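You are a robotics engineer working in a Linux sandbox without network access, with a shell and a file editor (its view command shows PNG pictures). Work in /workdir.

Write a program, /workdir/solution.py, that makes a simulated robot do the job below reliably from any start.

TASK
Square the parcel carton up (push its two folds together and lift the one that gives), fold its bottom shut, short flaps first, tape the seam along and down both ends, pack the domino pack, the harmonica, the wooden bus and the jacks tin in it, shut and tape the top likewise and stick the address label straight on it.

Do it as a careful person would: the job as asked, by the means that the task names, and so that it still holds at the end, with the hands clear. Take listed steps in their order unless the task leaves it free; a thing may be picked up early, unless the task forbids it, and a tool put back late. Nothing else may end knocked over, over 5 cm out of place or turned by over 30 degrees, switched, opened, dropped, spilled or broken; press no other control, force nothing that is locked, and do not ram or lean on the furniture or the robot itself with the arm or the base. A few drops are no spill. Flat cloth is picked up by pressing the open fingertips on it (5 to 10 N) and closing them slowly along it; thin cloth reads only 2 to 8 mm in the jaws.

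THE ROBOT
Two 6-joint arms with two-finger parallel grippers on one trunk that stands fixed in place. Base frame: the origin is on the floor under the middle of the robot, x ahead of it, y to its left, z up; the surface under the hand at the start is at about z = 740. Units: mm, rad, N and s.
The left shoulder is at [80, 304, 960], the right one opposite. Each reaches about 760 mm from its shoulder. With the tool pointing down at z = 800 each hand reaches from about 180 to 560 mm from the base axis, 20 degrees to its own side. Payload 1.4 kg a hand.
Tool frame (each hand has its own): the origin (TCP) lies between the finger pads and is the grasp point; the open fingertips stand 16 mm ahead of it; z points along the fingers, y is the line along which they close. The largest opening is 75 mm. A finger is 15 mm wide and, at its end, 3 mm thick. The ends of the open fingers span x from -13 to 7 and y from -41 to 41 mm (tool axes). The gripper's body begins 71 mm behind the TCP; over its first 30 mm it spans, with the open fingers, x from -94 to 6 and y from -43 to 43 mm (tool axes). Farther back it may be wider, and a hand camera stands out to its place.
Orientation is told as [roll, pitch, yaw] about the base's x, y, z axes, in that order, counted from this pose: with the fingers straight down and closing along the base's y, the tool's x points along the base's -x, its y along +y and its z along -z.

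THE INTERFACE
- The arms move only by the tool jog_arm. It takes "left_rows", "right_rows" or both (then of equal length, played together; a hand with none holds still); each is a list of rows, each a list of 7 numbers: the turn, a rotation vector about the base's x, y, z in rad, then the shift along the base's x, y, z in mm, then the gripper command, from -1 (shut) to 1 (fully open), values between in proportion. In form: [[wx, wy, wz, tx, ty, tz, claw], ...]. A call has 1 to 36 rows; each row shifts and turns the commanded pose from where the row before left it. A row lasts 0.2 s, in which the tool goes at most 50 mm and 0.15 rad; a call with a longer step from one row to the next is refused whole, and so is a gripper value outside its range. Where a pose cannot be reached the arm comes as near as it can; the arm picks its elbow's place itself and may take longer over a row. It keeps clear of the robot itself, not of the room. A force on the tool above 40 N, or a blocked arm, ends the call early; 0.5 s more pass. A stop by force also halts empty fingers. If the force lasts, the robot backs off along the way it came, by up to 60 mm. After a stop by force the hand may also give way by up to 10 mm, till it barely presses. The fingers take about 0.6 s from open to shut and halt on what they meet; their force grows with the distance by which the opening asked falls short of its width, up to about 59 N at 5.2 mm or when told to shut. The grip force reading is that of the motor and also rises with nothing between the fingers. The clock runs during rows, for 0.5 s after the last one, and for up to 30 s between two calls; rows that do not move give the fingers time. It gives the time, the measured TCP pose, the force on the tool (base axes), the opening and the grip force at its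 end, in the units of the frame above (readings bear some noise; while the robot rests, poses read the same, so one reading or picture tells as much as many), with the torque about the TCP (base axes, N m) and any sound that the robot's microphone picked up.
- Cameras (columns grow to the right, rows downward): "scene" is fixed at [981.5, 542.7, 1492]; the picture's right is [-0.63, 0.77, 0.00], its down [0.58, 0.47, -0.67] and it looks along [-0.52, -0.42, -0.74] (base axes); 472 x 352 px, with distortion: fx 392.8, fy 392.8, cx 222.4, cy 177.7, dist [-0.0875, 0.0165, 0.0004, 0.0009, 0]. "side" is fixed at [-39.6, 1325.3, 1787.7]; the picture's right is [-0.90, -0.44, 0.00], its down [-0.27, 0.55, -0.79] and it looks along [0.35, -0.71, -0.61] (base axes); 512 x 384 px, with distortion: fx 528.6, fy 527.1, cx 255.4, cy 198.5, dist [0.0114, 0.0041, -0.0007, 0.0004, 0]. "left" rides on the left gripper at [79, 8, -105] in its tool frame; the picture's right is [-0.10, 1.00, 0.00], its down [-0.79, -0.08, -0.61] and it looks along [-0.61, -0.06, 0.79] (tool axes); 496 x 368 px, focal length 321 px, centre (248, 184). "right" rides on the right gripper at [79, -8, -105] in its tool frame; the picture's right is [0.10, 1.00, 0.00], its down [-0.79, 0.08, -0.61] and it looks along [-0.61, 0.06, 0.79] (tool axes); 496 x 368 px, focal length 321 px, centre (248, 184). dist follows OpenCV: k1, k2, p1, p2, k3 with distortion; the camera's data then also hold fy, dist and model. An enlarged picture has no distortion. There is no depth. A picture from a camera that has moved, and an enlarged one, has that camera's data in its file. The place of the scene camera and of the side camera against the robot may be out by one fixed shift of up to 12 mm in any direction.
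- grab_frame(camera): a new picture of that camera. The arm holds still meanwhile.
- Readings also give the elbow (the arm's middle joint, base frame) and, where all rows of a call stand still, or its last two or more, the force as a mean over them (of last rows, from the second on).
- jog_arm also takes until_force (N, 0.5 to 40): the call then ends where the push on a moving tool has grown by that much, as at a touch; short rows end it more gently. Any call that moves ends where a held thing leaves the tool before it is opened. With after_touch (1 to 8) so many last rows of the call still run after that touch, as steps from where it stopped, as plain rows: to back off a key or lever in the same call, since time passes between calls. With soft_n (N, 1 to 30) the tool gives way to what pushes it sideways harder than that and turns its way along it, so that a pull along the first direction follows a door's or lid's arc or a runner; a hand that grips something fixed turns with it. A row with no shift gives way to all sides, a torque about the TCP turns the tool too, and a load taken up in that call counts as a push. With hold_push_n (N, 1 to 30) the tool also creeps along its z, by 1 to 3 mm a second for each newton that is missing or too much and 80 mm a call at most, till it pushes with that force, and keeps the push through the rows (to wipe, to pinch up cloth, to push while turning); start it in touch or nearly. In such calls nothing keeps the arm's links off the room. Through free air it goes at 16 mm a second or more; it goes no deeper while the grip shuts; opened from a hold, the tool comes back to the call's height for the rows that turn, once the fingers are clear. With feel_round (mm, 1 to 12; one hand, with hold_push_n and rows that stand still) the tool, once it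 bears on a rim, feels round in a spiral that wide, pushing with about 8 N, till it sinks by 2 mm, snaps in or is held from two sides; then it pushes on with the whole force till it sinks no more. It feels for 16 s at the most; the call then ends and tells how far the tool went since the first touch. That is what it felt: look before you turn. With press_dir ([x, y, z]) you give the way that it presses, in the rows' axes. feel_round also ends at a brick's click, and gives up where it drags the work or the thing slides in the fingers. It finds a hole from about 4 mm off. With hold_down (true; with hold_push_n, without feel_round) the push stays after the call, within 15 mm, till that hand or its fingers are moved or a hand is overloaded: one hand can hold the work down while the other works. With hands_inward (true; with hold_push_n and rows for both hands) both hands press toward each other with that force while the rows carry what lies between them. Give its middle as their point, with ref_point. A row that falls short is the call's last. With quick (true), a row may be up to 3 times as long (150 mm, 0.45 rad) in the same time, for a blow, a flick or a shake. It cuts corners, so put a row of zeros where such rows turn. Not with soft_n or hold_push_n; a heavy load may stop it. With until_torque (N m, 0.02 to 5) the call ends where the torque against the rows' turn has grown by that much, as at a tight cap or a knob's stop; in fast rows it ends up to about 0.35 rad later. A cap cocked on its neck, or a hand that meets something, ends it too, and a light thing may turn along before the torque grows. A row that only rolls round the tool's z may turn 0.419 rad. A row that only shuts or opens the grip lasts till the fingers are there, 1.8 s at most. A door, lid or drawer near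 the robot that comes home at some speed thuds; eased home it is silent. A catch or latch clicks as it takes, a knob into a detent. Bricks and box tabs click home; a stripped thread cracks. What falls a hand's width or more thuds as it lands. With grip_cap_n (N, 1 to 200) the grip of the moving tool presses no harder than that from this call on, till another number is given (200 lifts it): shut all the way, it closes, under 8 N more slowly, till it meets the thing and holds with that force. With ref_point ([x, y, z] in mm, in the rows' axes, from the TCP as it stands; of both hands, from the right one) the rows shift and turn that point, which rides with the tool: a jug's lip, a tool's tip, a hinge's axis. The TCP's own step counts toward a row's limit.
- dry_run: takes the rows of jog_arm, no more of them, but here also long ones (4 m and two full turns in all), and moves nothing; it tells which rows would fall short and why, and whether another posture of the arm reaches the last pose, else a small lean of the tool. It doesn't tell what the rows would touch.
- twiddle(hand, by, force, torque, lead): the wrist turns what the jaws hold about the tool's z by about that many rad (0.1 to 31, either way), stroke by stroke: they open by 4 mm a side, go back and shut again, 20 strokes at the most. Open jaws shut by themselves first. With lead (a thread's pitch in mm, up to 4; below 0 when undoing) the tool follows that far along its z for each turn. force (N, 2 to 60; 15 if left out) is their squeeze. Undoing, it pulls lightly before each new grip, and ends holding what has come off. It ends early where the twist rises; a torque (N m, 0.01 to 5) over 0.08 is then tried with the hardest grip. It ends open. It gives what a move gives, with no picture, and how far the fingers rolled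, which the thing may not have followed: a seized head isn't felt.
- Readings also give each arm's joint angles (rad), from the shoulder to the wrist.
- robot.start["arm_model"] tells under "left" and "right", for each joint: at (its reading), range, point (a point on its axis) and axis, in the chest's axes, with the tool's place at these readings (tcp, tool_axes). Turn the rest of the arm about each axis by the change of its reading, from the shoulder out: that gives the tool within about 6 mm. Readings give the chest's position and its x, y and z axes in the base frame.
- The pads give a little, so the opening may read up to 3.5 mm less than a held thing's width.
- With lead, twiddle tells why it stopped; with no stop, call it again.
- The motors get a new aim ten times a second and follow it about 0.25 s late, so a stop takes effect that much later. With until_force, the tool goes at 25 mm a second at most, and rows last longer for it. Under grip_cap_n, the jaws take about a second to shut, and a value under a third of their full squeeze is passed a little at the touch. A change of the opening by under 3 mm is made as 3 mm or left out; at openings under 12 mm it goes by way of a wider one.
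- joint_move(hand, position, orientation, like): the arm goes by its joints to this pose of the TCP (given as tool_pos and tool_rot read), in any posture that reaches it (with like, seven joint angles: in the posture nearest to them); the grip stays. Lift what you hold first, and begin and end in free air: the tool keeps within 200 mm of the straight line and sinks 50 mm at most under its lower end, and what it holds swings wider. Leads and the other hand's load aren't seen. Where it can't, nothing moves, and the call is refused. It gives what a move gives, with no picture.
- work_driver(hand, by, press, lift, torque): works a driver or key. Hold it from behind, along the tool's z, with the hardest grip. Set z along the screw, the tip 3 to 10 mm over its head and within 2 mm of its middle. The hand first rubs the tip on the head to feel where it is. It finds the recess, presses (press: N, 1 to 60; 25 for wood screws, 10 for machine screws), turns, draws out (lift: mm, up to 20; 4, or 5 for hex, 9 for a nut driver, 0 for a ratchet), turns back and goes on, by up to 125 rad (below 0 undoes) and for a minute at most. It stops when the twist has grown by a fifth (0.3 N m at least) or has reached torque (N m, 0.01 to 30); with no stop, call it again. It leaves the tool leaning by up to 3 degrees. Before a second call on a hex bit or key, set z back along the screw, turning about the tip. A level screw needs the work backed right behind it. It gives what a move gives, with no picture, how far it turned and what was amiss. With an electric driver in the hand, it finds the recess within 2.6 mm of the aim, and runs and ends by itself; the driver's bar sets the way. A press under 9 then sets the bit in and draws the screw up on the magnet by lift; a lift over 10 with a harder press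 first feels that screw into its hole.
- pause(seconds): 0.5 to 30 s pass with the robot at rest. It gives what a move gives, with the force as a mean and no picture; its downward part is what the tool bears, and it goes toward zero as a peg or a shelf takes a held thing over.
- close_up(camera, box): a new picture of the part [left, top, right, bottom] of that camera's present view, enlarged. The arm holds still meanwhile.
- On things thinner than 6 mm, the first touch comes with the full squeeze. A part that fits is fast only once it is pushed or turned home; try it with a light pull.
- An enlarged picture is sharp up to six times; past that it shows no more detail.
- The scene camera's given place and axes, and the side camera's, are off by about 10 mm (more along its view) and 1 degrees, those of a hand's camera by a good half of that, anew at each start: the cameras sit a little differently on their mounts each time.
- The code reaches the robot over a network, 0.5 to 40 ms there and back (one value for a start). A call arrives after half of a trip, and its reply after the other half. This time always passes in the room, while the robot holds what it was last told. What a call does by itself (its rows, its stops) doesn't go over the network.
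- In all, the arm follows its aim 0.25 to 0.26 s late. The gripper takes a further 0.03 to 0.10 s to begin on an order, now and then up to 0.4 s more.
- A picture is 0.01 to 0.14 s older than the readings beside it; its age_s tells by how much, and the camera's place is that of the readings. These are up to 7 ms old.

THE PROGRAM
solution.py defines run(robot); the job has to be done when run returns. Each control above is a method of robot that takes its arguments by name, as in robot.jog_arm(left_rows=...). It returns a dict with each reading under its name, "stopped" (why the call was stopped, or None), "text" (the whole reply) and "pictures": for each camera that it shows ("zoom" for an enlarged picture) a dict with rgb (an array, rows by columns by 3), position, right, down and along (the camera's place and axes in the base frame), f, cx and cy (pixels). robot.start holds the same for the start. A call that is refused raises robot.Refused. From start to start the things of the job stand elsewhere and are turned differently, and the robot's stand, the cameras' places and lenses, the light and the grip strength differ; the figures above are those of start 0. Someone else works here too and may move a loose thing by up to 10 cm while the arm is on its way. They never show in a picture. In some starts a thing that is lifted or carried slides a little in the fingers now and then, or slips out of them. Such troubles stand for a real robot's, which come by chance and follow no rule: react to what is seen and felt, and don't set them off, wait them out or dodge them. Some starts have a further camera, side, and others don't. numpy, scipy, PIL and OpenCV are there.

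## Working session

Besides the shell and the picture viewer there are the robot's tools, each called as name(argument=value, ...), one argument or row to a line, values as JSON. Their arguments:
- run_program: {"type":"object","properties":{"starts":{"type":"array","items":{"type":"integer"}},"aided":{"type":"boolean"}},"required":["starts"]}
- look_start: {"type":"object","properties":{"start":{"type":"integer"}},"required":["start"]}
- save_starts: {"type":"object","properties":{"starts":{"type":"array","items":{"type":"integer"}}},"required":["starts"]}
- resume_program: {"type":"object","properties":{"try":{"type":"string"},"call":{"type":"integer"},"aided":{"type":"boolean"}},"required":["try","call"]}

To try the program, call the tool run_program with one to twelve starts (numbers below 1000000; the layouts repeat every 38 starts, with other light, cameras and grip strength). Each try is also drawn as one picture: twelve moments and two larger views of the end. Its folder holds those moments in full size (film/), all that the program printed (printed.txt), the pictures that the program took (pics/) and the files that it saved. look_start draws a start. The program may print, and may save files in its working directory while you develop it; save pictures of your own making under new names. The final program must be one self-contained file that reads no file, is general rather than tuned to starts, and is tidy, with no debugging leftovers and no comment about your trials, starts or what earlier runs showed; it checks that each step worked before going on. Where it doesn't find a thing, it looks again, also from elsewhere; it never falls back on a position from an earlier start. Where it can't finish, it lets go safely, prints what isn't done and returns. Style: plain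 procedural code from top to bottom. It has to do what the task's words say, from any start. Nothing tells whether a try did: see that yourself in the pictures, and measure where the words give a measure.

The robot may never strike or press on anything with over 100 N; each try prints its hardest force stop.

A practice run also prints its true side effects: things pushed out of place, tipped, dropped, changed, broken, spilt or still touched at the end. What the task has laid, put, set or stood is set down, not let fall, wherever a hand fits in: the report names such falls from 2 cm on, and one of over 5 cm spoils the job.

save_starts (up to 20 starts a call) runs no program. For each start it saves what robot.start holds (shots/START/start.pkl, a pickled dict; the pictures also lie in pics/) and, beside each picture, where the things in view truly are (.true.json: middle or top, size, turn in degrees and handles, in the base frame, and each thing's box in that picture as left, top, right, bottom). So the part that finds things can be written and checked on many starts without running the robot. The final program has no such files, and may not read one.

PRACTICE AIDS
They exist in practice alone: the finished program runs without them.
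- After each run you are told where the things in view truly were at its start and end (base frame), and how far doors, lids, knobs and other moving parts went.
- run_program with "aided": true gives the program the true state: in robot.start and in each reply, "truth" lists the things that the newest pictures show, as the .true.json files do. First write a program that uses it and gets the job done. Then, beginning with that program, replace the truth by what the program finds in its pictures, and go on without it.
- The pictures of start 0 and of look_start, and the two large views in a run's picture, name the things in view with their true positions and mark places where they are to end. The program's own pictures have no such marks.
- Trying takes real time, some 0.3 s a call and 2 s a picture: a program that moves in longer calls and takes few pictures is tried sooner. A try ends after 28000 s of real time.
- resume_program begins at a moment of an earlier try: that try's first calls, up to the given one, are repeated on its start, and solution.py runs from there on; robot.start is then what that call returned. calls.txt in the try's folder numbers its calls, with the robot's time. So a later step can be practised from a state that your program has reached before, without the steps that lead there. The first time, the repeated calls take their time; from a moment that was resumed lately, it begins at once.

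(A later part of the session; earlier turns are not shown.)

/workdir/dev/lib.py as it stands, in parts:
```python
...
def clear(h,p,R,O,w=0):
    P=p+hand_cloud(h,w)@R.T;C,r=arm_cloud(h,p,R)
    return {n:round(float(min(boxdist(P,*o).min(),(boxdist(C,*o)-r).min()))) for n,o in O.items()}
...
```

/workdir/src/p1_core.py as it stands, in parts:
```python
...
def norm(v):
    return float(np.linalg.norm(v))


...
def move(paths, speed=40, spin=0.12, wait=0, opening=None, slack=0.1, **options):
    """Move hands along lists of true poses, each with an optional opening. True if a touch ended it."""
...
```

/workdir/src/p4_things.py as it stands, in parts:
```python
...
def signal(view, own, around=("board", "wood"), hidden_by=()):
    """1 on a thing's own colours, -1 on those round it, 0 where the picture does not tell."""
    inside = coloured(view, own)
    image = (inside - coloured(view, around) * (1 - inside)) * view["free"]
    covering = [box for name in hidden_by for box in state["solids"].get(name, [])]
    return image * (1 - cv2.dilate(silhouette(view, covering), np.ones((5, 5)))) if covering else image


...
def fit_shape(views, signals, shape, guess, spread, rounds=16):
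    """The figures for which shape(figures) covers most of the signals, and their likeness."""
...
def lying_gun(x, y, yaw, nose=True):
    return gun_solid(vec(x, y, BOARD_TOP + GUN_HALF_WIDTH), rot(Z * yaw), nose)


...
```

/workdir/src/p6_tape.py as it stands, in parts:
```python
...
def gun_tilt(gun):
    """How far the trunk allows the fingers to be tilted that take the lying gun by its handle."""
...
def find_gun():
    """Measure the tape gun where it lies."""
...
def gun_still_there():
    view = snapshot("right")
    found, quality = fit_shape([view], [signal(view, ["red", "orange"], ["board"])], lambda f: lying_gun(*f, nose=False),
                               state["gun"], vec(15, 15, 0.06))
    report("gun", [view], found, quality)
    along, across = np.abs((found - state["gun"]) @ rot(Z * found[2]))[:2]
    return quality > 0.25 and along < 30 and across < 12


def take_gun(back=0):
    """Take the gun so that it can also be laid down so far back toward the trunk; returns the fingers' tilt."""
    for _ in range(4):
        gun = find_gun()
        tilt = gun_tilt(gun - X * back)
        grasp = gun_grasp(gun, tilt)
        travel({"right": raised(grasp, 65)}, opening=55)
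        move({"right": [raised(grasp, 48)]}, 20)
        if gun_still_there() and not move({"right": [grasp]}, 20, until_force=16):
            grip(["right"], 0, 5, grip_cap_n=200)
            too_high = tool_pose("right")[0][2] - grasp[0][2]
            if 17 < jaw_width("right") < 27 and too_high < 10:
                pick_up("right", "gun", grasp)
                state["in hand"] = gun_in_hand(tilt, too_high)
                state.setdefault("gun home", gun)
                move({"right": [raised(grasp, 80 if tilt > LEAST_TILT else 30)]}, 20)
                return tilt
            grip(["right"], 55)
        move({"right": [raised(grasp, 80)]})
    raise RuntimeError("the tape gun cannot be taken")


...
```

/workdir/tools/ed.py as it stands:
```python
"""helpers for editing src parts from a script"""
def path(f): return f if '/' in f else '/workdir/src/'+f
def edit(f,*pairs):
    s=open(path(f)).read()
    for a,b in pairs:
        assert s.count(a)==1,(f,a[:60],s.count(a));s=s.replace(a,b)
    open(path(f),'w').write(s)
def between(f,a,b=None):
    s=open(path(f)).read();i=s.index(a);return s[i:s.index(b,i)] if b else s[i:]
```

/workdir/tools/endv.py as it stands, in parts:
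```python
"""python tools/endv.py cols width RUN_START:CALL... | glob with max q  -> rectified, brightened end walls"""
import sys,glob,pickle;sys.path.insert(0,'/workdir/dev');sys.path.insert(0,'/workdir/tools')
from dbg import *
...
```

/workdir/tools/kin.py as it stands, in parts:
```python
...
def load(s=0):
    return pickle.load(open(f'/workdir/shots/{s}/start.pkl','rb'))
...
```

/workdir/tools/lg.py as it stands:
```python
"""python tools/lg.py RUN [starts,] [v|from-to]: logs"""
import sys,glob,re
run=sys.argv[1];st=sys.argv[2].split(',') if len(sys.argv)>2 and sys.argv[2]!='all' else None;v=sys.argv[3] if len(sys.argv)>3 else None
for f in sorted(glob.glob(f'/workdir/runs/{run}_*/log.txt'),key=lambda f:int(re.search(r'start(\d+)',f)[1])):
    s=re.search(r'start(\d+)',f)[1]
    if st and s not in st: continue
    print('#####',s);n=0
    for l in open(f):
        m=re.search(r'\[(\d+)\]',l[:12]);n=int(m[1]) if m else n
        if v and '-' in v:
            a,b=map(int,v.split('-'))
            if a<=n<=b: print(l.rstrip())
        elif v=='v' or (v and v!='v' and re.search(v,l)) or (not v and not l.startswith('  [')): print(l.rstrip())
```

```bash
cd /workdir; cat > /tmp/e.py <<'EOF'
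import sys;sys.path.insert(0,'/workdir/tools')
from ed import *
edit('p6_tape.py',
("""    found, quality = fit_shape([view], [signal(view, ["red", "orange"], ["board"])], lambda f: lying_gun(*f, nose=False),
                               state["gun"], vec(15, 15, 0.06))
""","""    found, quality = fit_shape([view], [signal(view, ["red", "orange"], ["board"], ["carton"])],
                               lambda f: lying_gun(*f, nose=False), state["gun"], vec(15, 15, 0.06))
"""),
("""    for _ in range(4):
        gun = find_gun()
        tilt = gun_tilt(gun - X * back)
""","""    for attempt in range(4):
        before, gun = state["gun"], find_gun()
        tilt, unmoved = gun_tilt(gun - X * back), attempt and norm(gun - before) < 8
"""),
("if gun_still_there() and not move(","if (unmoved or gun_still_there()) and not move("))
EOF
python3 /tmp/e.py; python3 tools/lg.py 103 125 117-245 | cut -c1-170
```

```text
##### 125
[117] carton q0.66 on flaps [407.3 -76.4] 20.5 sh 90.0 fl [90. 90. 41. 52.] | err [-1.2 -1.1  0.1] 0.4 wz -1.00 TRUE sh 87.4 fl [93, 93, 52, 52]
=== [117] tape the bottom  t=348 real=488 cpu=28
  [118] r r [ 344. -386. 1045.] F[-1.  1. -1.] w74.9
  [119] l l [ 347.  -82. 1013.] F[-1.  2. -1.] w74.5
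  [120] l l [ 343. -104. 1009.] F[-1.  1. -1.] w74.5
  [121] l l [ 350. -111.  933.] F[-0. -1.  7.] w74.5
  [122] l l [ 347. -102.  917.] F[-1. -1. 21.] w74.5
  [123] r r [ 407. -372.  929.] F[-4.  0. -0.] w74.9
[124] gun q0.88 at [ 443.2 -382.3] 1.5 err [ 0.5 -2.5] -0.6 tilt 0
  [125] r r [ 416. -400.  826.] F[ 2. -0. -0.] w55.1
  [126] r r [ 407. -402.  826.] F[ 1. -0. -1.] w55.1
  [127] r r [ 408. -400.  812.] F[0. 0. 1.] w55.1
[128] gun q0.38 at [ 421.5 -390.6] -1.9 err [-21.2 -10.7] -4.0 tilt 0
  [129] r r [ 408. -400.  765.] F[0. 0. 1.] w55.1
  [130] r r [ 407. -400.  765.] F[1. 1. 0.] w21.7
  [131] r r [ 395. -398.  833.] F[-1.  0. -6.] w21.7
  [132] r r [ 491. -223.  968.] F[-0. -1.  0.] w0.0 stopped in row 26 (right hand): the held thing left the tool; the commanded pose is now the measured one heard: thud
!! [132] Could not tape the bottom: stopped in row 26 (right hand): the held thing left the tool; the commanded pose is now the measured one tape:116 tape_seam:190 travel
  [133] r r [ 491. -223.  968.] F[-1. -0.  1.] w0.0
!! [133] The gun has slipped from the fingers.
  [134] r r [ 491. -224.  968.] F[-0.  0.  0.] w30.0
  [135] r r [ 471. -242. 1064.] F[-1.  0. -2.] w30.0
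  [136] l l [ 358. -114.  931.] F[ 0. -2.  6.] w74.5
  [137] l l [ 362. -136. 1059.] F[ 1. -0. -2.] w74.5
  [138] l l [ 395.  349. 1055.] F[2. 0. 1.] w74.5
  [139] l l [ 348.  394. 1057.] F[2. 0. 2.] w74.5
  [140] r r [ 345. -386. 1046.] F[-1.  1. -1.] w30.0
  [141] lr l [ 324.   71. 1138.] F[ 0.  0. -1.] w74.5 r [ 330. -229. 1146.] F[ 0. -0.  2.] w74.9
[143] carton q0.56 on flaps [418.2 -84.7] 22.0 sh 86.6 fl [90. 88. 43. 52.] | err [ 2.3 -0.9  0.1] -0.7 wz -1.00 TRUE sh 87.4 fl [93, 93, 53, 53]
  [144] r r [ 345. -388. 1045.] F[-1.  0. -1.] w74.9
  [145] l l [ 356. -113. 1010.] F[ 0.  3. -2.] w74.5
  [146] l l [ 361. -120.  933.] F[-1.  2.  7.] w74.9
  [147] l l [ 357. -112.  917.] F[ 0. -2. 22.] w74.5
  [148] r r [ 455. -256.  926.] F[ 0.  0. -0.] w74.9
[149] gun q0.88 at [ 514.9 -198.2] 12.3 err [ 1.4 -0.5] -0.7 tilt 0
  [150] r r [ 482. -225.  822.] F[ 2. -1. -0.] w55.1
  [151] r r [ 482. -221.  827.] F[ 1.  1. -1.] w55.1
  [152] r r [ 484. -223.  813.] F[-1.  1.  2.] w55.1
[153] gun q0.55 at [ 492.6 -213.3] 8.7 err [-20.9 -15.6] -4.3 tilt 0
  [154] r r [ 482. -223.  765.] F[-0.  1.  1.] w55.1
  [155] r r [ 483. -223.  765.] F[-3. -1.  4.] w21.7
  [156] r r [ 483. -224.  843.] F[1. 0. 0.] w0.0 stopped in row 5 (right hand): the held thing left the tool; the commanded pose is now the measured one
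!! [156] Could not tape the bottom: stopped in row 5 (right hand): the held thing left the tool; the commanded pose is now the measured one tape:116 tape_seam:189 fetch_g
  [157] r r [ 483. -224.  843.] F[ 2. -1.  0.] w0.0
!! [157] The gun has slipped from the fingers.
  [158] r r [ 483. -224.  843.] F[-1. -0.  0.] w30.0
  [159] r r [ 456. -230.  940.] F[ 1. -0. -3.] w30.0
  [160] l l [ 369. -123.  931.] F[ 0. -1.  6.] w74.5
  [161] l l [ 372. -145. 1061.] F[ 1. -4.  1.] w74.5
  [162] l l [ 409.  335. 1056.] F[1. 0. 0.] w74.5
  [163] l l [ 349.  394. 1054.] F[ 1. -0.  2.] w74.5
  [164] r r [ 346. -385. 1046.] F[-1.  1. -1.] w30.0
  [165] lr l [ 334.   63. 1139.] F[-1.  1. -2.] w74.5 r [ 343. -239. 1145.] F[-1. -1. -2.] w74.9
[167] carton q0.53 on flaps [424.1 -92.8] 24.0 sh 86.5 fl [90. 87. 43. 52.] | err [ 2.6 -1.   0.1] -0.5 wz -1.00 TRUE sh 87.4 fl [93, 93, 53, 53]
  [168] lr l [ 261.   -4. 1135.] F[-0.  0. -0.] w74.5 r [ 287. -258. 1105.] F[ 1. -1.  2.] w74.9
[170] carton q0.57 on flaps [423.9 -93.1] 24.1 sh 86.8 fl [92. 79. 77. 52.] | err [ 2.5 -1.4  0.1] -0.4 wz -1.00 TRUE sh 87.4 fl [93, 93, 53, 53]
  [171] r r [ 346. -387. 1047.] F[-2.  1. -2.] w74.9
  [172] l l [ 362. -121. 1008.] F[-1.  3. -1.] w74.5
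  [173] l l [ 369. -133.  931.] F[-1. -1.  5.] w74.5
  [174] l l [ 366. -124.  916.] F[-2.  0. 21.] w74.5
  [175] r r [ 457. -275.  923.] F[ 0. -2.  1.] w74.9
[176] gun q0.82 [ 497.5 -206.6    0.2]
!! [176] Could not tape the bottom: there is no free way for the right hand tape:116 tape_seam:189 fetch_gun:125 take_gun:71 travel:473 travel_joints:447 require:24
  [177] r r [ 456. -275.  923.] F[ 2. -1. -1.] w74.9
  [178] r r [ 458. -297. 1025.] F[ 0.  0. -1.] w74.9
  [179] l l [ 366. -124.  916.] F[-1.  0. 22.] w74.5
  [180] l l [ 340. -122. 1012.] F[ 1. -1. -1.] w74.5
  [181] l l [ 394.  337. 1054.] F[ 1. -1.  1.] w74.5
  [182] l l [ 349.  393. 1055.] F[ 2. -0.  1.] w74.5
  [183] r r [ 345. -384. 1047.] F[ 1. -1.  1.] w74.9
  [184] lr l [ 341.   55. 1140.] F[ 0. -2.  2.] w74.5 r [ 348. -247. 1145.] F[-2. -2. -1.] w74.9
[186] carton q0.54 on flaps [424.6 -90.1] 24.2 sh 86.3 fl [92. 80. 75. 52.] | err [ 3.5 -0.8  0.2] -0.0 wz -1.00 TRUE sh 87.4 fl [93, 93, 53, 53]
  [187] lr l [ 266.  -13. 1135.] F[ 1.  2. -2.] w74.5 r [ 294. -268. 1105.] F[ 1. -1.  1.] w74.9
[189] carton q0.57 on flaps [423.7 -90.8] 23.9 sh 86.4 fl [91. 78. 75. 52.] | err [ 2.7 -1.4  0.1] -0.4 wz -1.00 TRUE sh 87.4 fl [93, 93, 53, 53]
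  [190] r r [ 347. -386. 1046.] F[-2.  0. -1.] w74.9
  [191] l l [ 362. -119. 1008.] F[-2.  3. -2.] w74.5
  [192] l l [ 368. -130.  932.] F[-1.  0.  6.] w74.5
  [193] l l [ 364. -123.  917.] F[-1.  1. 21.] w74.5
  [194] r r [ 471. -257.  924.] F[-2.  1. -1.] w74.9
[195] gun q0.83 at [ 497.4 -206.1] 14.6 err [0.8 0.7] -0.4 tilt 0
  [196] r r [ 472. -233.  821.] F[ 2.  0. -1.] w55.1
  [197] r r [ 466. -231.  826.] F[ 2. -0. -0.] w55.1
  [198] r r [ 467. -232.  813.] F[ 1. -0.  1.] w55.1
[199] gun q0.62 at [ 476.8 -220. ] 11.9 err [-19.7 -13.2] -3.1 tilt 0
  [200] r r [ 468. -232.  764.] F[ 0. -1.  0.] w55.1
  [201] r r [ 468. -232.  764.] F[ 0. -0.  3.] w21.7
  [202] r r [ 454. -236.  831.] F[-1. -1. -6.] w21.7
  [203] r r [ 486. -121. 1195.] F[-1.  0. -6.] w21.7
  [204] r r [ 477.  -55. 1110.] F[ 0.  0. -4.] w21.7
[205] held gun q0.97 [-2.7  0.8 -0.1] err centre [ 5.5 -1.9  0.4] handle [ 5.8 -1.5  0.9] tilt -0.3
  [206] r r [ 521.  -27. 1052.] F[ 5.  1. -2.] w21.7
[207] held gun q0.93 [-2.9  1.   2.2] err centre [ 3.1  0.4 -0.1] handle [ 3.7 -0.   0.8] tilt -0.3
  [208] r r [ 519.  -28. 1052.] F[ 5.  1. -2.] w21.7
  [209] r r [ 520.  -28. 1056.] F[-3.  0. -4.] w21.7
  [210] r r [ 506.  -32. 1063.] F[ 2.  1. -6.] w21.7  heard: rip
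[210] roller q0.00 along -121.7 side -0.7 up -34.9 psi 0.32 roll 0.01 yaw 0.20
  [211] r r [ 501.  -43. 1100.] F[-2. -0. -4.] w21.7
[211] roller q0.00 along -148.3 side 5.2 up 10.4 psi 0.51 roll 0.02 yaw -0.00
  [212] r r [ 418.  -77. 1088.] F[3. 0. 4.] w21.7  heard: rip, rip
[212] roller q0.00 along -79.5 side -1.6 up 7.1 psi 0.64 roll 0.00 yaw -0.02
  [213] l l [ 342. -107.  940.] F[ 1. -2. -0.] w74.5
  [214] l l [421. -34. 923.] F[-0.  0. -0.] w0.0
  [215] l l [419. -30. 911.] F[-1.  2. 20.] w0.0
  [216] r r [ 229. -159. 1070.] F[0. 1. 2.] w21.7  heard: rip, rip, rip, rip, rip
  [217] r r [ 223. -161. 1069.] F[ 1. -0.  1.] w21.7
[217] roller q0.00 along 97.5 side -4.8 up 10.0 psi 0.86 roll 0.02 yaw -0.04
  [218] r r [ 200. -169. 1056.] F[ 0. -2.  3.] w21.7
[218] roller q0.00 along 107.9 side -11.3 up 9.4 psi 0.97 roll 0.01 yaw -0.06
  [219] r r [ 204. -172. 1061.] F[-1. -0. -2.] w21.7  right hand out of reach, approached as far as the arm can: row 3 (row 3: joint 4 at its end (1 is at the shoulder); 
  [220] r r [ 197. -172. 1051.] F[-0. -2.  4.] w21.7
[220] roller q0.00 along 107.4 side -7.3 up 8.6 psi 1.00 roll 0.01 yaw -0.04
  [221] r r [ 206. -167. 1045.] F[-1. -0.  3.] w21.7
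[221] roller q0.00 along 91.2 side -11.7 up 9.4 psi 1.05 roll -0.00 yaw -0.05
  [222] r r [ 211. -167. 1034.] F[-0. -0.  4.] w21.7  heard: rip
[222] roller q0.00 along 80.1 side -9.7 up 7.1 psi 1.11 roll -0.00 yaw -0.05
  [223] r r [ 249. -148. 1062.] F[-2. -0.  3.] w21.7
[223] roller q0.00 along 63.4 side -16.7 up 6.9 psi 0.90 roll -0.02 yaw -0.08
  [224] r r [ 267. -139. 1072.] F[-1. -0.  5.] w21.7
[224] roller q0.00 along 54.9 side -20.2 up 7.1 psi 0.82 roll -0.03 yaw -0.09
  [225] r r [ 285. -130. 1080.] F[-2. -1.  6.] w21.7
[225] roller q0.00 along 47.0 side -23.1 up 7.1 psi 0.74 roll -0.05 yaw -0.09
  [226] r r [ 232. -187. 1095.] F[-0.  0. -6.] w21.7  heard: rip
[226] roller q0.00 along 80.1 side 46.5 up 59.1 psi 1.02 roll 0.22 yaw -0.03
  [227] l l [420. -32. 959.] F[-0.  0. -1.] w0.0
  [228] l l [ 349.  392. 1050.] F[ 2. -0.  0.] w0.0
  [229] r r [ 405. -385.  819.] F[ 0. -0. -3.] w21.7  heard: snap
  [230] r r [ 406. -390.  815.] F[ 0. -0. -2.] w21.7
  [231] r r [ 411. -402.  812.] F[ 1. -1. -2.] w21.7
  [232] r r [ 406. -400.  779.] F[ 1.  0. -1.] w21.7
  [233] r r [ 406. -401.  777.] F[-1.  1. -3.] w21.7
  [234] r r [ 410. -402.  765.] F[-1. -0.  2.] w21.7
  [235] r r [ 410. -402.  765.] F[ 0.  0. -1.] w54.7
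  [236] r r [ 422. -403.  850.] F[ 0. -0. -2.] w54.7
  [237] lr l [ 382.  159. 1109.] F[ 2. -1.  1.] w74.9 r [ 430. -272. 1082.] F[-1. -0. -2.] w74.9
  [238] lr l [ 341.   58. 1141.] F[-1.  2. -0.] w74.9 r [ 363. -244. 1156.] F[ 1.  1. -1.] w74.9
[240] carton q0.80 on flaps [424.1 -89.8] 23.9 sh 86.4 fl [91. 78. 77. 82.] | err [2.1 0.6 0.1] -0.2 wz -1.00 TRUE sh 87.6 fl [93, 93, 90, 90]
[240] seam q0.62 [67. 64. 62. 66.]
!! [240] Could not tape the bottom: the seam is not taped from end to end tape:118 require:24
  [241] r r [ 363. -244. 1156.] F[ 0.  1. -1.] w74.9
  [242] r r [ 344. -253. 1260.] F[ 0. -0.  2.] w74.9
  [243] l l [ 341.   58. 1142.] F[-0. -0. -0.] w74.9
  [244] l l [ 318.   69. 1241.] F[ 0.  1. -2.] w74.9
  [245] l l [ 345.  394. 1053.] F[1. 0. 2.] w74.9
```

```bash
cd /workdir; python3 tools/lg.py 103 127 176-200 | cut -c1-260; cat > /tmp/rt.py <<'EOF'
import sys;sys.path.insert(0,'/workdir/dev')
from dbg import *
G=load();S=G['state']
o=[]
for f in sorted(glob.glob('/workdir/runs/10[13]_*/ck/*.pkl')):
    st,name,d=pickle.load(open(f,'rb'))
    if not name.startswith('tape the'): continue
    S.clear();S.update({'gun shift':0});S.update(st)
    ih=G['gun_in_hand'](G['gun_tilt'](G['handy_place'](S['gun'])));p=G['carton_place']();g=G['taping_place'](ih)
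    o.append('%s%s %d/%d (%d,%d,%d)'%(f.split('start')[1][:3],name[9],G['room_to_tape'](p,ih),G['room_to_tape'](g,ih),*((p-g)*[1,1,57])))
    if '125' in f and 'bottom' in name: print([round(G['room_to_tape'](G['vec'](*x),ih),1) for x in((418.2,-84.7,.384),(423.7,-90.8,.417))])
print(' | '.join(o))
EOF
OMP_NUM_THREADS=1 timeout 500 python3 /tmp/rt.py
```

```text
##### 127
  [176] l l [221. -75. 991.] F[-0.  3.  0.] w75.1
[177] end q0.43 0 2 4 21 40 41 44 46 45 31 4 5 5 3 2
=== [177] turn the carton over  t=539 real=810 cpu=34
  [178] lr l [ 157.  -66. 1003.] F[ 3. -5. -1.] w0.0 r [ 304. -186. 1137.] F[-0. -0. -1.] w0.0  left hand out of reach, approached as far as the arm can: row 8 (row 8: the arm would meet the robot's body; short by 8.0 mm and 0.035 rad)
  [179] lr l [ 157.  -66. 1003.] F[ 3. -5. -1.] w0.0 r [ 308. -183. 1133.] F[ 0. -1.  0.] w0.0  left hand out of reach, approached as far as the arm can: row 1 (row 1: the arm would meet the robot's body; short by 10.0 mm and 0.052 rad)
  [180] lr l [ 157.  -66. 1003.] F[ 3. -3. -1.] w0.0 r [ 312. -181. 1130.] F[-1.  0.  0.] w0.0  left hand out of reach, approached as far as the arm can: row 1 (row 1: the arm would meet the robot's body; short by 10.0 mm and 0.052 rad)
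  [181] lr l [ 157.  -66. 1003.] F[ 2. -5. -1.] w0.0 r [ 312. -181. 1130.] F[0. 1. 0.] w0.0  left hand out of reach, approached as far as the arm can: row 1 (row 1: the arm would meet the robot's body; short by 10.0 mm and 0.052 rad)
  [182] lr l [ 157.  -66. 1003.] F[ 4. -5. -1.] w0.0 r [ 315. -179. 1125.] F[ 0. -1.  0.] w0.0  left hand out of reach, approached as far as the arm can: row 1 (row 1: the arm would meet the robot's body; short by 11.0 mm and 0.052 rad)
!! [182] Could not turn the carton over: a pose is out of reach turn_up:125 turn_over:396 travel:473 travel_joints:460 play:362 play:362 play:362 play:362 play:364 require:24
  [183] r r [ 315. -180. 1125.] F[-1.  0.  0.] w29.9
  [184] r r [ 291. -189. 1224.] F[ 0. -1.  0.] w29.9
  [185] l l [ 157.  -66. 1003.] F[ 4. -6. -1.] w29.9
  [186] l l [ 182.  -75. 1081.] F[ 1. -5. -1.] w29.9
  [187] l l [ 376.  310. 1049.] F[ 1. -1. -1.] w29.9
  [188] l l [ 350.  391. 1062.] F[ 1. -0.  1.] w29.9
  [189] r r [ 341. -391. 1045.] F[-1.  0.  2.] w29.9
  [190] lr l [ 341.   82. 1136.] F[ 2. -2.  1.] w74.5 r [ 281. -189. 1143.] F[-0.  1.  1.] w74.5
  [191] lr l [ 342.   82. 1136.] F[ 1. -1.  1.] w74.5 r [ 281. -188. 1144.] F[-0.  0.  0.] w74.5
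[193] carton q0.82 on flaps [418.6 -68.7] 18.5 sh 88.4 fl [90. 90. 82. 84.] | err [1.  4.7 0.1] -0.4 wz -1.00 TRUE sh 87.4 fl [93, 92, 90, 90]
  [194] lr l [377.  91. 887.] F[0. 0. 1.] w0.0 r [ 377. -204.  927.] F[-2. -0. -0.] w0.0
  [195] lr l [356.  27. 834.] F[ 0. -0.  1.] w0.0 r [ 424. -186.  833.] F[-1.  0.  1.] w0.0
  [196] lr l [360.  -0. 814.] F[-2.  1.  2.] w0.0 r [ 416. -158.  810.] F[ 2. -0. -1.] w0.0
  [197] lr l [365.  -6. 817.] F[-2.  7.  3.] w0.0 r [ 415. -153.  812.] F[ 4. -7.  2.] w0.0
  [198] lr l [365.  -6. 944.] F[-2.  5. -3.] w0.0 r [ 417. -153.  940.] F[ 2. -5. -1.] w0.0
  [199] lr l [318.  47. 941.] F[-1.  3.  0.] w0.0 r [ 365. -102.  940.] F[ 4. -5. -1.] w0.0
  [200] lr l [422.  80. 856.] F[-4.  4.  1.] w0.0 r [473. -66. 856.] F[ 0. -5.  1.] w0.0
[np.float64(4.7), np.float64(-6.1)]
100b 22/28 (7,-7,1) | 100t 25/25 (-1,-3,0) | 101b 25/23 (-5,-3,1) | 101t 21/28 (1,-6,0) | 105b 27/27 (-2,-1,1) | 105t 16/28 (0,-8,1) | 106b 24/26 (5,-7,1) | 106t 17/25 (2,-10,2) | 107b 22/23 (2,4,1) | 107t 15/15 (3,-9,0) | 108b 17/18 (0,1,0) | 108t 15/14 (0,-1,0) | 111b 20/24 (-1,-1,3) | 111t 13/26 (0,-8,1) | 113b 28/27 (6,-3,0) | 113t 15/26 (5,-10,1) | 76/b 26/26 (-8,0,3) | 76/t 24/17 (-3,-9,1) | 79/b 24/27 (3,3,-1) | 79/t 24/24 (-3,-2,0) | 90/b 8/13 (0,-1,3) | 90/t 3/21 (1,-12,3) | 124b 23/24 (-4,3,3) | 124t 22/14 (1,-7,2) | 125b 16/25 (-2,-6,3) | 125t 8/29 (-1,-11,3) | 126b 28/28 (1,-1,0) | 126t 28/18 (-4,-11,3) | 127b 23/21 (-7,-2,0) | 127t 3/28 (-2,-14,4) | 128b 11/10 (-1,-3,0) | 128t 3/19 (-1,-8,3) | 129b 24/25 (-3,6,0) | 129t 19/17 (0,-10,3) | 130b 29/28 (0,0,2) | 130t 24/27 (-5,1,0) | 131b 25/24 (9,-6,0) | 132b 23/24 (4,-3,2) | 132t 9/25 (6,-11,4) | 133b 19/28 (-3,-12,3) | 133t 18/26 (0,-6,1) | 134b 30/28 (-6,-6,1) | 134t 29/24 (5,-9,0) | 135b 25/22 (-2,0,2) | 135t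 22/14 (0,-13,1)
```

```bash
cd /workdir; sed -n '/^def look/,$p' src/p2_camera.py; sed -n '/^def view_pose/,/^def look/p' src/p2_camera.py | head -40; grep -h -A3 "end q" runs/103_*/log.txt | grep -v "^--" | grep "^  \[" | awk '{print}' | cut -c1-60 | sed -n 1,200p | grep " l l " | awk '{printf "%s%s%s ", $4,$5,$6}' | cut -c1-1200
```

```text
def look(targets, distance, toward=1.2, steep=0.95):
    """Views of the hands' targets; each hand looks inward by `toward` from straight ahead."""
    goals, taken = {}, [arm_balls(hand, present_joints(hand), tool_balls(hand)) for hand in HANDS if hand not in targets]
    for hand, target in targets.items():
        state["opening"][hand] = state["opening"][hand] if state["holding"][hand] else FULL_OPENING
        goals[hand] = vantage(hand, target, distance, -SIDE[hand] * toward, steep, taken)
        taken.append(arm_balls(hand, goals[hand], tool_balls(hand)))
    travel_joints(goals)
    return [snapshot(hand) for hand in targets]


def ground_grid(x_range, y_range, z, cell):
    xs, ys = np.meshgrid(np.arange(*x_range, cell), np.arange(*y_range, cell), indexing="ij")
    return np.stack([xs, ys, np.full(xs.shape, z)], -1).astype(float)


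def evidence(views, images, points):
    """Sum over the views of their images at the points, and how many views see each point."""
    total, count = 0, 0
    for view, image in zip(views, images):
        pixels, depth = project(view, points)
        seen = sample(view["free"], pixels) * (depth > 30)
        total, count = total + seen * sample(image, pixels), count + seen
    return total, count


def first_hits(view, pixels, boxes):
    """For each pixel the number of the stacked box that it shows, -1 for none."""
    middles, Rs, halves = boxes
    start, way = (view["eye"] - middles)[:, None] @ Rs, rays_through(view, pixels)[None] @ Rs + 1e-12
    one, two = (-halves[:, None] - start) / way, (halves[:, None] - start) / way
    enter, leave = np.minimum(one, two).max(2), np.maximum(one, two).min(2)
    enter = np.where((enter < leave) & (enter > 0), enter, np.inf)
    return np.where(np.isinf(enter.min(0)), -1, enter.argmin(0))


def edge_marks(solid, spacing):
    """Marks along all edges of a solid: box number, place in that box's half sizes, and the edge's axis."""
    marks = []
    for number, (_, _, half) in enumerate(solid):
        for axis in range(3):
            count = int(2 * half[axis] / spacing + 0.4)
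            for along in (np.arange(count) + 0.5) / max(count, 1) * 2 - 1:
                marks += [(number, *np.roll([along, a, b], axis), axis) for a in (-1, 1) for b in (-1, 1)]
    marks = np.array(marks)
    return marks[:, 0].astype(int), marks[:, 1:4], marks[:, 4].astype(int)


def mark_points(boxes, numbers, places):
    middles, Rs, halves = boxes
    return middles[numbers] + (Rs[numbers] @ (places * halves[numbers])[..., None])[..., 0]


def outline(view, solid, others, marks):
    """The marks on a solid's outline: box numbers, places, pixels, outward normals and the box of `others` behind."""
    numbers, places, axis = marks
    boxes = stack(solid + others)
    points = mark_points(boxes, numbers, places)
    pixels, depth = project(view, points)
    along = project(view, points + boxes[1][numbers, :, axis])[0] - pixels
    normals = along[:, ::-1] * vec(1, -1) / (np.linalg.norm(along, axis=1)[:, None] + 1e-9)
    keep = (depth > 30) & (sample(view["free"], pixels) > 0.9)
    numbers, places, pixels, normals = numbers[keep], places[keep], pixels[keep], normals[keep]
    one, two = (first_hits(view, pixels + s * 0.3 * normals, boxes) for s in (-1, 1))
    swap = two == numbers
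    inner, outer = np.where(swap, two, one), np.where(swap, one, two)
    keep = (inner == numbers) & ((outer < 0) | (outer >= len(solid)))
    normals = np.where(swap[:, None], -normals, normals)
    return [part[keep] for part in (numbers, places, pixels, normals, np.maximum(outer - len(solid), -1))]


def find_edges(view, signal, pixels, normals, reach):
    """Along each normal, where the signal drops from above to below zero: the pixel, and whether there is one."""
    if not len(pixels):
        return pixels, np.zeros(0, bool)
    steps = np.arange(-reach - 4, reach + 4.1, 0.5)
    line = pixels[:, None] + steps[None, :, None] * normals[:, None]
    sideways = (normals[:, ::-1] * vec(1, -1))[:, None]
    profile = sum(sample(signal, line + k * sideways) for k in (-1.5, 0, 1.5)) / 3
    sums, at, rows = np.cumsum(profile, 1), np.arange(8, len(steps) - 8), np.arange(len(pixels))
    contrast = np.minimum(sums[:, at - 1] - sums[:, at - 7], sums[:, at] - sums[:, at + 6]) / 6
    drop = profile[:, at - 2] - profile[:, at + 2]
    free = sample(view["free"], line)
    usable = (contrast > 0.1) & (free[:, at - 6] > 0.9) & (free[:, at + 6] > 0.9)
    worth = np.where(usable, drop * (1 - 0.4 * np.abs(steps[at]) / reach), 0)
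    best = np.clip(worth.argmax(1), 1, len(at) - 2)
    before, peak, after = (drop[rows, best + k] for k in (-1, 0, 1))
    fine = np.clip(0.25 * (before - after) / np.minimum(before - 2 * peak + after, -1e-6), -0.5, 0.5)
    return pixels + (steps[at][best] + fine)[:, None] * normals, worth[rows, best] > 0.2


def warmth(view):
    """About 1 on card and -1 on the green board."""
    red, green = view["rgb"][..., 0], view["rgb"][..., 1]
    return 8 * (red - green) / (red + green + 20)
[214.-39. [285.-28.932.] [270.-36.935.] [497.387.953.] [494.401.954.] [255.-91. [290.-87.927.] [290.-88.926.] [490.262.944.] [235.-45. [269.9. [221.-75.991.] [284.-103. [540.347.943.] [275.-37.971.] [221.-46.995.] [271.-67.935.] [385.382.948.] [251.-18.963.] [196.-45.995.] [265.-59.932.] [532.338.948.] [527.402.950.] [219.-70.990.] [198.-74.999.] [261.-111. [530.278.959.] [237.-74.980.] [210.-80.992.] [268.-76.936.] [424.271.953.] [235.-73. [280.-90.929.] [482.231.944.] [240.-81.984.] [216.-86.993.] [283.-69.928.] [278.-71.929.] [426.355.945.] [224.-40. [275.-58.938.] [448.410.954.] [448.410.954.] 
```

```bash
cd /workdir; sed -n '1,/^def look/p' src/p2_camera.py; cat src/p7_pack.py
```

```text
# ---------------------------------------------------------------- pictures

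def place_camera(view, errors):
    """The view with its camera's true place and axes; errors[9:] is the shift and turn of its mount."""
    p, R = corrected(view["hand"], view["joints"], view["torques"], errors)
    offset, turned = view["mount"]
    return dict(view, tool=(p, R), eye=p + R @ (offset + errors[9:12]), axes=R @ rot(errors[12:15]) @ turned)


def project(view, points):
    """Pixel places and depths of points."""
    seen = (points - view["eye"]) @ view["axes"]
    return view["centre"] + view["focal"] * seen[..., :2] / np.maximum(seen[..., 2:], 1), seen[..., 2]


def sample(image, pixels, outside=0):
    flat = pixels.astype(np.float32).reshape(-1, pixels.shape[-2], 2)
    values = cv2.remap(image, flat, None, cv2.INTER_LINEAR, borderValue=(outside,) * 3)
    return values.reshape(pixels.shape[:-1] + image.shape[2:])


def rays_through(view, pixels):
    ones = np.ones(pixels.shape[:-1] + (1,))
    return np.concatenate([(pixels - view["centre"]) / view["focal"], ones], -1) @ view["axes"].T


def unhidden(view):
    """1 where the picture shows the room, 0 where the robot is in the way."""
    p, R = view["tool"]
    own = view["own"][view["own"][:, 2] > -100]
    balls = np.vstack([np.column_stack([p + own[:, :3] @ R.T, own[:, 3] + 3]), view["other"] + vec(0, 0, 0, 14)])
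    height, width = view["rgb"].shape[:2]
    rays = rays_through(view, np.dstack(np.meshgrid(np.arange(1.5, width, 4), np.arange(1.5, height, 4))))
    rays /= np.linalg.norm(rays, axis=2, keepdims=True)
    offsets = balls[:, :3] - view["eye"]
    free = (rays @ offsets.T < np.sqrt(np.abs((offsets ** 2).sum(1) - balls[:, 3] ** 2))).all(2)
    return cv2.resize(cv2.morphologyEx(free.astype(np.float32), cv2.MORPH_OPEN, np.ones((5, 5))), (width, height))


def make_view(hand, picture):
    p, R = read_pose(hand)
    q, other = joints_for(hand, p, R)[0], OTHER[hand]
    turned = axes(picture["right"], picture["down"], picture["along"])
    view = dict(hand=hand, joints=q, torques=weight_torques(hand, q), rgb=picture["rgb"].astype(np.float32),
                focal=picture["f"], centre=vec(picture["cx"], picture["cy"]) - 0.5,
                mount=(R.T @ (picture["position"] - p), R.T @ turned), own=hand_balls(hand, jaw_width(hand)),
                other=arm_balls(other, present_joints(other), hand_balls(other, jaw_width(other))))
    view = place_camera(view, state["errors"][hand])
    return dict(view, free=unhidden(view))


def snapshot(hand):
    return make_view(hand, command("grab_frame", camera=hand)["pictures"][hand])


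def vantage(hand, target, distance, toward, steep, others=()):
    """Joint angles from which the hand's camera sees the target, about so far off and in about that direction."""
    offset, turned = state["mount"][hand]
    sight = unit(turned @ vec(0, -0.2, 1))
    across = unit(Y - sight * sight[1])
    in_tool, here, options = axes(sight, across, cross(sight, across)), present_joints(hand), []
    for aside in np.arange(-1.6, 1.61, 0.4):
        for slope in np.clip(steep + vec(-0.4, -0.2, 0, 0.2), 0.3, 1.5):
            facing = rot(Z * (toward + aside)) @ rot(Y * slope)
            for roll in np.arange(-2, 2.1, 0.5):
                R = facing @ rot(X * roll) @ in_tool.T
                for scale in (0.8, 1, 1.2):
                    q, margin = motor_joints(hand, (target - facing[:, 0] * distance * scale - R @ offset, R))
                    cost = (aside * np.cos(slope)) ** 2 + 2 * (slope - steep) ** 2 + 3 * (scale - 1) ** 2
                    if margin > 0.12:
                        options.append((cost + 0.02 * norm(q - here) ** 2, *q))
    boxes, tool = obstacles(), tool_balls(hand)
    for option in sorted(options):
        q = vec(*option[1:])
        if clearance(hand, q, tool, boxes) > 25 and all(balls_gap(arm_balls(hand, q, tool), other) > 70 for other in others):
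            return q
    raise RuntimeError(f"the {hand} camera cannot be aimed at {target.round()}")


def look(targets, distance, toward=1.2, steep=0.95):


# ---------------------------------------------------------------- packing
# The things go side by side into the middle of the carton, clear of the sweep of its short flaps.
# Each has its hand, its place across the carton, that hand's lean, and the height that it stands on.

PACKING = {"harmonica": ("left", -47, -0.3, 0), "wooden bus": ("right", 40, 0.3, 0),
           "domino pack": ("left", -4, -0.05, 0), "jacks tin": ("left", -4, -0.1, 28)}
CARTON_FLOOR = BOARD_TOP + 2 * CARD
OFF_MIDDLE = 8          # the fingers stand so far beyond the carton's middle when the hand fits its opening
SPARE = 23              # by so much the fingers open wider than a thing
SPOTS = {"left": ((-80, 370), (-110, 170), (30, 440), (0, 240), (-60, 0), (-170, 450), (100, 100)),
         "right": ((20, -420), (120, -400), (-110, -420), (-60, -200), (-60, 0), (100, -100))}


def note_item(name, figures):
    state["items"][name], state["solids"][name] = figures, item_solid(name, *figures)


def find_items(hand, names, first=()):
    """Look down on one spot after another until these things are found."""
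    views, missing = [], list(names)
    for spot in [*first, *(state["board"][:2] + spot for spot in SPOTS[hand])]:
        views += look({hand: vec(*spot, BOARD_TOP)}, 360, 0, 1.3)
        for name in list(missing):
            found, quality = see_item(name, views)
            report(name, views, found, quality)
            if quality > max(0.53 - 0.03 * len(views), 0.38):
                note_item(name, found)
                missing.remove(name)
        if not missing:
            return
    raise RuntimeError("the " + " and the ".join(missing) + " cannot be found")


def item_grasp(name, figures, turn, lean, pitch):
    """The pose in which the fingers straddle a thing, a little off its middle unless it is round."""
    (middle, _, half), yaw, width = item_solid(name, *figures)[0], figures[2] + turn, ITEMS[name][0][1]
    height = max(middle[2] + half[2] - 14 - width / 2 * abs(lean), BOARD_TOP + 4 + (width + SPARE) / 2 * abs(lean))
    spot = vec(*middle[:2], height) + heading(yaw) * OFF_MIDDLE * (name != "jacks tin")
    return placing(spot, rot(Z * yaw) @ rot(X * lean) @ pointing(0, pitch))


def room_at_item(name, pose, boxes):
    hand, width = PACKING[name][0], ITEMS[name][0][1]
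    return min(room_for(hand, raised(pose, 8), boxes, width + SPARE), room_for(hand, raised(pose, 8), boxes, width - 10),
               room_for(hand, backed_off(pose, 60), boxes, width + SPARE))


def best_way(name, figures):
    """Turn, lean and pitch of the best grasp: one with room enough, and if possible upright."""
    boxes = obstacles([name])
    turns = np.arange(0, 2 * np.pi, np.pi / 8 if name == "jacks tin" else np.pi)
    _, width, height = ITEMS[name][0]
    leans = np.linspace(-1, 1, 5) * (height - 13) / (width + SPARE / 2)        # both fingers still bear on its sides
    ways = [(turn, lean, pitch) for turn in turns for lean in leans for pitch in (0, 0.25, -0.25, 0.5, 0.75)]

    def worth(way):
        room = room_at_item(name, item_grasp(name, figures, *way), boxes)
        return min(room, 12) + 4 * min(room - 4, 0) - 8 * abs(way[1]) - 28 * abs(way[2])

    return max(ways, key=worth)


def item_still_there(name):
    """Measure a thing anew from where its hand is, and seek it if it has gone."""
    hand, before = PACKING[name][0], state["items"][name]
    view = snapshot(hand)
    found, quality = see_item(name, [view], before)
    report(name, [view], found, quality)
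    if quality < (0.1 if norm(found[:2] - before[:2]) < 8 else 0.4):
        move({hand: [within_reach(hand, backed_off(tool_pose(hand), 30))]})
        find_items(hand, [name], [before[:2]])
        return False
    found[2] = before[2] + wrap(found[2] - before[2], np.pi) * (name != "jacks tin")
    note_item(name, found)
    return norm(found[:2] - before[:2]) < 15 and abs(found[2] - before[2]) < 0.2


def take_item(name):
    """Grasp a thing and lift it; returns the turn, lean and pitch of the grasp."""
    hand, width = PACKING[name][0], ITEMS[name][0][1]
    park(OTHER[hand])
    for _ in range(6):
        way = state["way"] = best_way(name, state["items"][name])
        p, R = item_grasp(name, state["items"][name], *way)
        hovers = within_reach(hand, (p + R @ vec(25, 0, -95), R)), backed_off((p, R), 60)
        hover = max(hovers, key=lambda pose: min(room_for(hand, pose, obstacles([name]), width + SPARE), 8))
        travel({hand: hover}, width + SPARE, skip=[name])
        if not item_still_there(name):
            continue
        grasp = item_grasp(name, state["items"][name], *way)
        move({hand: [within_reach(hand, backed_off(grasp, 80 if hover is hovers[0] else 60), 0.03)]}, 20)
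        settle({hand: backed_off(grasp, 40)})
        if not item_still_there(name):
            continue
        grasp = item_grasp(name, state["items"][name], *way)
        if not move({hand: [backed_off(grasp, 28), grasp]}, 12, until_force=12):
            grip([hand], 0, 7, grip_cap_n=18)
            if 0.55 * width < jaw_width(hand) < width + 6:
                state["held"] = (state["solids"][name][0][0] - grasp[0]) @ grasp[1] * vec(1, 0, 1), DOWN @ rot(Y * way[2])
                pick_up(hand, name, grasp)
                move({hand: [backed_off(grasp, 60)]}, 20)
                return way
            grip([hand], width + SPARE)
        move({hand: [backed_off(grasp, 60)]})
    raise RuntimeError(f"the {name} cannot be taken")


def setting_down(name, held, spot, R):
    """The pose with rotation R that has a thing, held so in the tool's frame, over the spot and down at its height."""
    middle, turned = held
    return placing(spot + Z * (np.abs((R @ turned)[2]) @ ITEMS[name][0] / 2), R, middle)


def release(name, pose, gap):
    hand = PACKING[name][0]
    move({hand: [backed_off(pose, 45), pose]}, 12, wait=1)
    require(jaw_width(hand) > 10, f"the {name} has slipped from the fingers")
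    grip([hand], min(jaw_width(hand) + gap, FULL_OPENING))
    let_go(hand)


def set_aside(name):
    """Lay the held thing on a free part of its hand's side of the board, where it can be taken upright."""
    hand, (x, y, _), boxes = PACKING[name][0], state["board"], obstacles()
    others = obstacles(["table"])

    def laying(place):
        return setting_down(name, state["held"], vec(*place[:2], BOARD_TOP + 1.5), item_grasp(name, place, 0, *state["way"][1:])[1])

    def worth(place):
        balls = as_balls(item_solid(name, *place), (np.zeros(3), np.eye(3)))
        room = min((distances(balls[:, :3], others) - balls[:, 3]).min() / 2, SIDE[hand] * (balls[:, 1] - y).min() - 215,
                   room_at_item(name, item_grasp(name, place, 0, 0, 0), boxes))
        return min(room, room_at_item(name, laying(place), boxes)) if room > 0 else room

    place = max((vec(x + ahead, y + SIDE[hand] * aside, yaw) for ahead in range(-135, 136, 30)
                 for aside in range(240, 421, 30) for yaw in np.arange(-2, 2.1, 0.5)),
                key=lambda place: min(worth(place), 15) - 0.01 * abs(place[0] - 380))
    travel({hand: backed_off(laying(place), 60)})
    settle({hand: backed_off(laying(place), 45)})
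    release(name, laying(place), 20)
    note_item(name, place)
    move({hand: [backed_off(laying(place), 45)]}, 20)


def in_carton(name, place, held):
    """The pose that has the held thing in its place in the carton, as nearly as the hand fits the opening."""
    _, across, lean, height = PACKING[name]
    Q, along = rot(Z * place[2]), np.clip(0, *(OFF_MIDDLE - held[0][0] + vec(-4, 4)))
    return setting_down(name, held, vec(*place[:2], CARTON_FLOOR + height + 2) + Q @ vec(along, across, 0), Q @ rot(X * lean) @ DOWN)


def reach_to_pack(place):
    """The least margin to the joints' limits on the way into a carton that stands at this place."""
    return min(motor_joints(PACKING[name][0], backed_off(in_carton(name, place, (vec(OFF_MIDDLE, 0, 15), DOWN)), by))[1]
               for name in PACKING for by in (0, 45))


def packing_place():
    x, y, _ = state["board"]
    return max((vec(max(375, x - 128) + ahead, y + aside, yaw) for ahead in (0, 15, 30) for aside in range(-110, 101, 15)
                for yaw in np.arange(-0.2, 0.31, 0.1)), key=reach_to_pack)


def put_in(name):
    """Lower the held thing into the open carton and let go of it."""
    hand, place = PACKING[name][0], carton_place()
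    pose = in_carton(name, place, state["held"])
    above = within_reach(hand, backed_off(pose, 205 - PACKING[name][3]))
    entering = within_reach(hand, backed_off(pose, 105 - PACKING[name][3]), 0.05)
    travel({hand: above})
    settle({hand: entering}, 25)
    release(name, pose, 8)
    del state["items"][name]
    move({hand: [backed_off(pose, 45), entering, above]}, 22)
```

```bash
cd /workdir; python3 - <<'EOF'
import cv2,json,numpy as np
ims=[]
for cam in('scene','side'):
    im=cv2.imread(f'start0/pics/000_{cam}.png');c=json.load(open(f'start0/pics/000_{cam}.json'));print(cam,im.shape,{k:v for k,v in c.items() if k in('f','cx','cy')})
    s=im.shape[1]/(472 if cam=='scene' else 512)
    def pr(p):
        d=np.array(p)-c['position'];z=d@c['along'];return int(c['cx']+c['f']*(d@c['right'])/z),int(c['cy']+c['f']*(d@c['down'])/z)
    for x in(0,):
        for z in range(855,1400,100): cv2.circle(im,pr([x,0,z]),2,(0,255,255),-1)
    ims.append(cv2.resize(im,(500,375)))
cv2.imwrite('v/a.png',np.hstack(ims))
EOF
```

```text
scene (352, 472, 3) {'f': 392.8, 'cx': 222.4, 'cy': 177.7}
side (384, 512, 3) {'f': 528.6, 'cx': 255.4, 'cy': 198.5}
```

View /workdir/v/a.png

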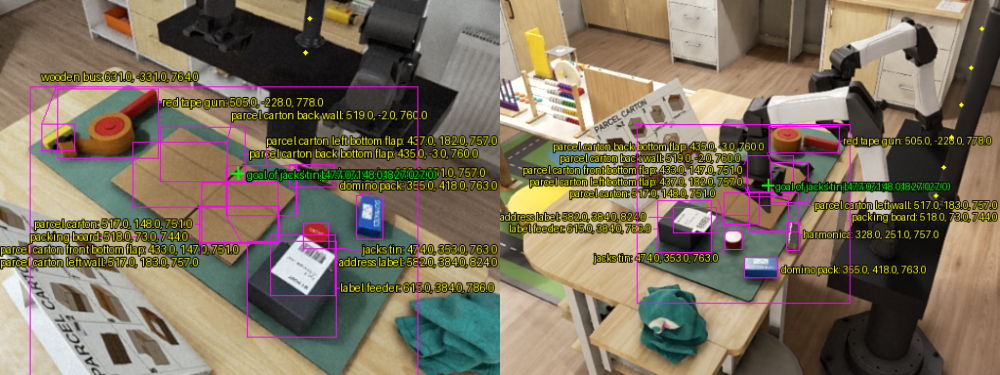

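```bash
cd /workdir; cat > /tmp/ms.py <<'EOF'
import sys;sys.path.insert(0,'/workdir/dev')
from dbg import *
G=load();S=G['state'];vec=G['vec'];Z=G['Z']
R=pickle.load(open('/workdir/runs/103_start127/rep/177_end.pkl','rb'));S.update(R['state']);v=R['views'][0]
q0=v['joints'];print(q0.round(2))
middle,along=G['carton_frame'](*S['carton'])[:2];near=-along*np.sign(along[0]);out=G['cross'](near,Z)
Rr=G['leaning_in']('left',out,.78)@G['rot'](G['Y']*-.24)@G['DOWN']
q1=G['motor_joints']('left',G['placing'](middle+30*near-38*Z+out*(G['HALF_SHORT']+33.5),Rr))[0];print(q1.round(2))
tool=G['hand_balls']('left',0)
for q in G['joint_line'](q0,q1)[::2]:
    b=G['arm_balls']('left',q,tool);p,Q=G['arm_at']('left',q)[:2]
    d=np.hypot(b[:,0]+20,b[:,1])-b[:,3];print((p+Q@G['TIP']).round(),'mast axis %.0f ball %d z %.0f'%(d.min(),d.argmin(),b[d.argmin(),2]),'own %.0f'%G['own_room']('left',q,b))
b=G['arm_balls']('left',q0,tool);print((np.hypot(b[:,0]+20,b[:,1])-b[:,3]).min())
EOF
OMP_NUM_THREADS=1 timeout 100 python3 /tmp/ms.py; grep -n "" runs/103_start127/calls.txt | sed -n 176,181p | cut -c1-400
```

```text
[ 1.6  0.5  1.5  1.2  2.6 -0.8]
[ 0.5  0.3  2.4 -0.2  1.3  1. ]
[238. -63. 993.] mast axis 41 ball 11 z 1157 own 73
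[247. -54. 977.] mast axis 52 ball 11 z 1154 own 64
[256. -46. 962.] mast axis 63 ball 11 z 1152 own 57
[263. -39. 947.] mast axis 74 ball 11 z 1149 own 51
[269. -32. 932.] mast axis 85 ball 10 z 1159 own 46
[275. -25. 918.] mast axis 95 ball 10 z 1157 own 43
[280. -19. 904.] mast axis 106 ball 10 z 1155 own 41
[285. -14. 891.] mast axis 116 ball 10 z 1153 own 41
[289.  -9. 879.] mast axis 126 ball 10 z 1151 own 42
[293.  -5. 867.] mast axis 135 ball 10 z 1149 own 44
[297.  -1. 856.] mast axis 145 ball 10 z 1147 own 47
[300.   2. 845.] mast axis 154 ball 10 z 1146 own 50
[303.   5. 836.] mast axis 163 ball 10 z 1144 own 55
[307.   7. 828.] mast axis 172 ball 10 z 1142 own 51
[310.   9. 820.] mast axis 181 ball 10 z 1140 own 43
[313.  10. 814.] mast axis 189 ball 10 z 1139 own 37
[316.  12. 808.] mast axis 197 ball 9 z 1161 own 32
[320.  13. 803.] mast axis 202 ball 111 z 889 own 29
[323.  14. 800.] mast axis 203 ball 111 z 886 own 27
[327.  16. 797.] mast axis 204 ball 111 z 883 own 27
[331.  17. 796.] mast axis 205 ball 111 z 882 own 28
[335.  19. 795.] mast axis 207 ball 111 z 883 own 30
[338.  20. 795.] mast axis 209 ball 111 z 884 own 32
[342.  23. 796.] mast axis 212 ball 111 z 886 own 36
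[346.  25. 798.] mast axis 215 ball 111 z 890 own 40
[350.  28. 801.] mast axis 219 ball 111 z 895 own 45
[353.  32. 805.] mast axis 222 ball 111 z 900 own 51
[357.  35. 809.] mast axis 226 ball 111 z 906 own 57
35.622944303306895
176:176 539.0 s jog_arm
177:177 539.0 s grab_frame
178:178 542.2 s jog_arm
179:179 542.9 s jog_arm
180:180 543.6 s jog_arm
181:181 544.4 s jog_arm
```

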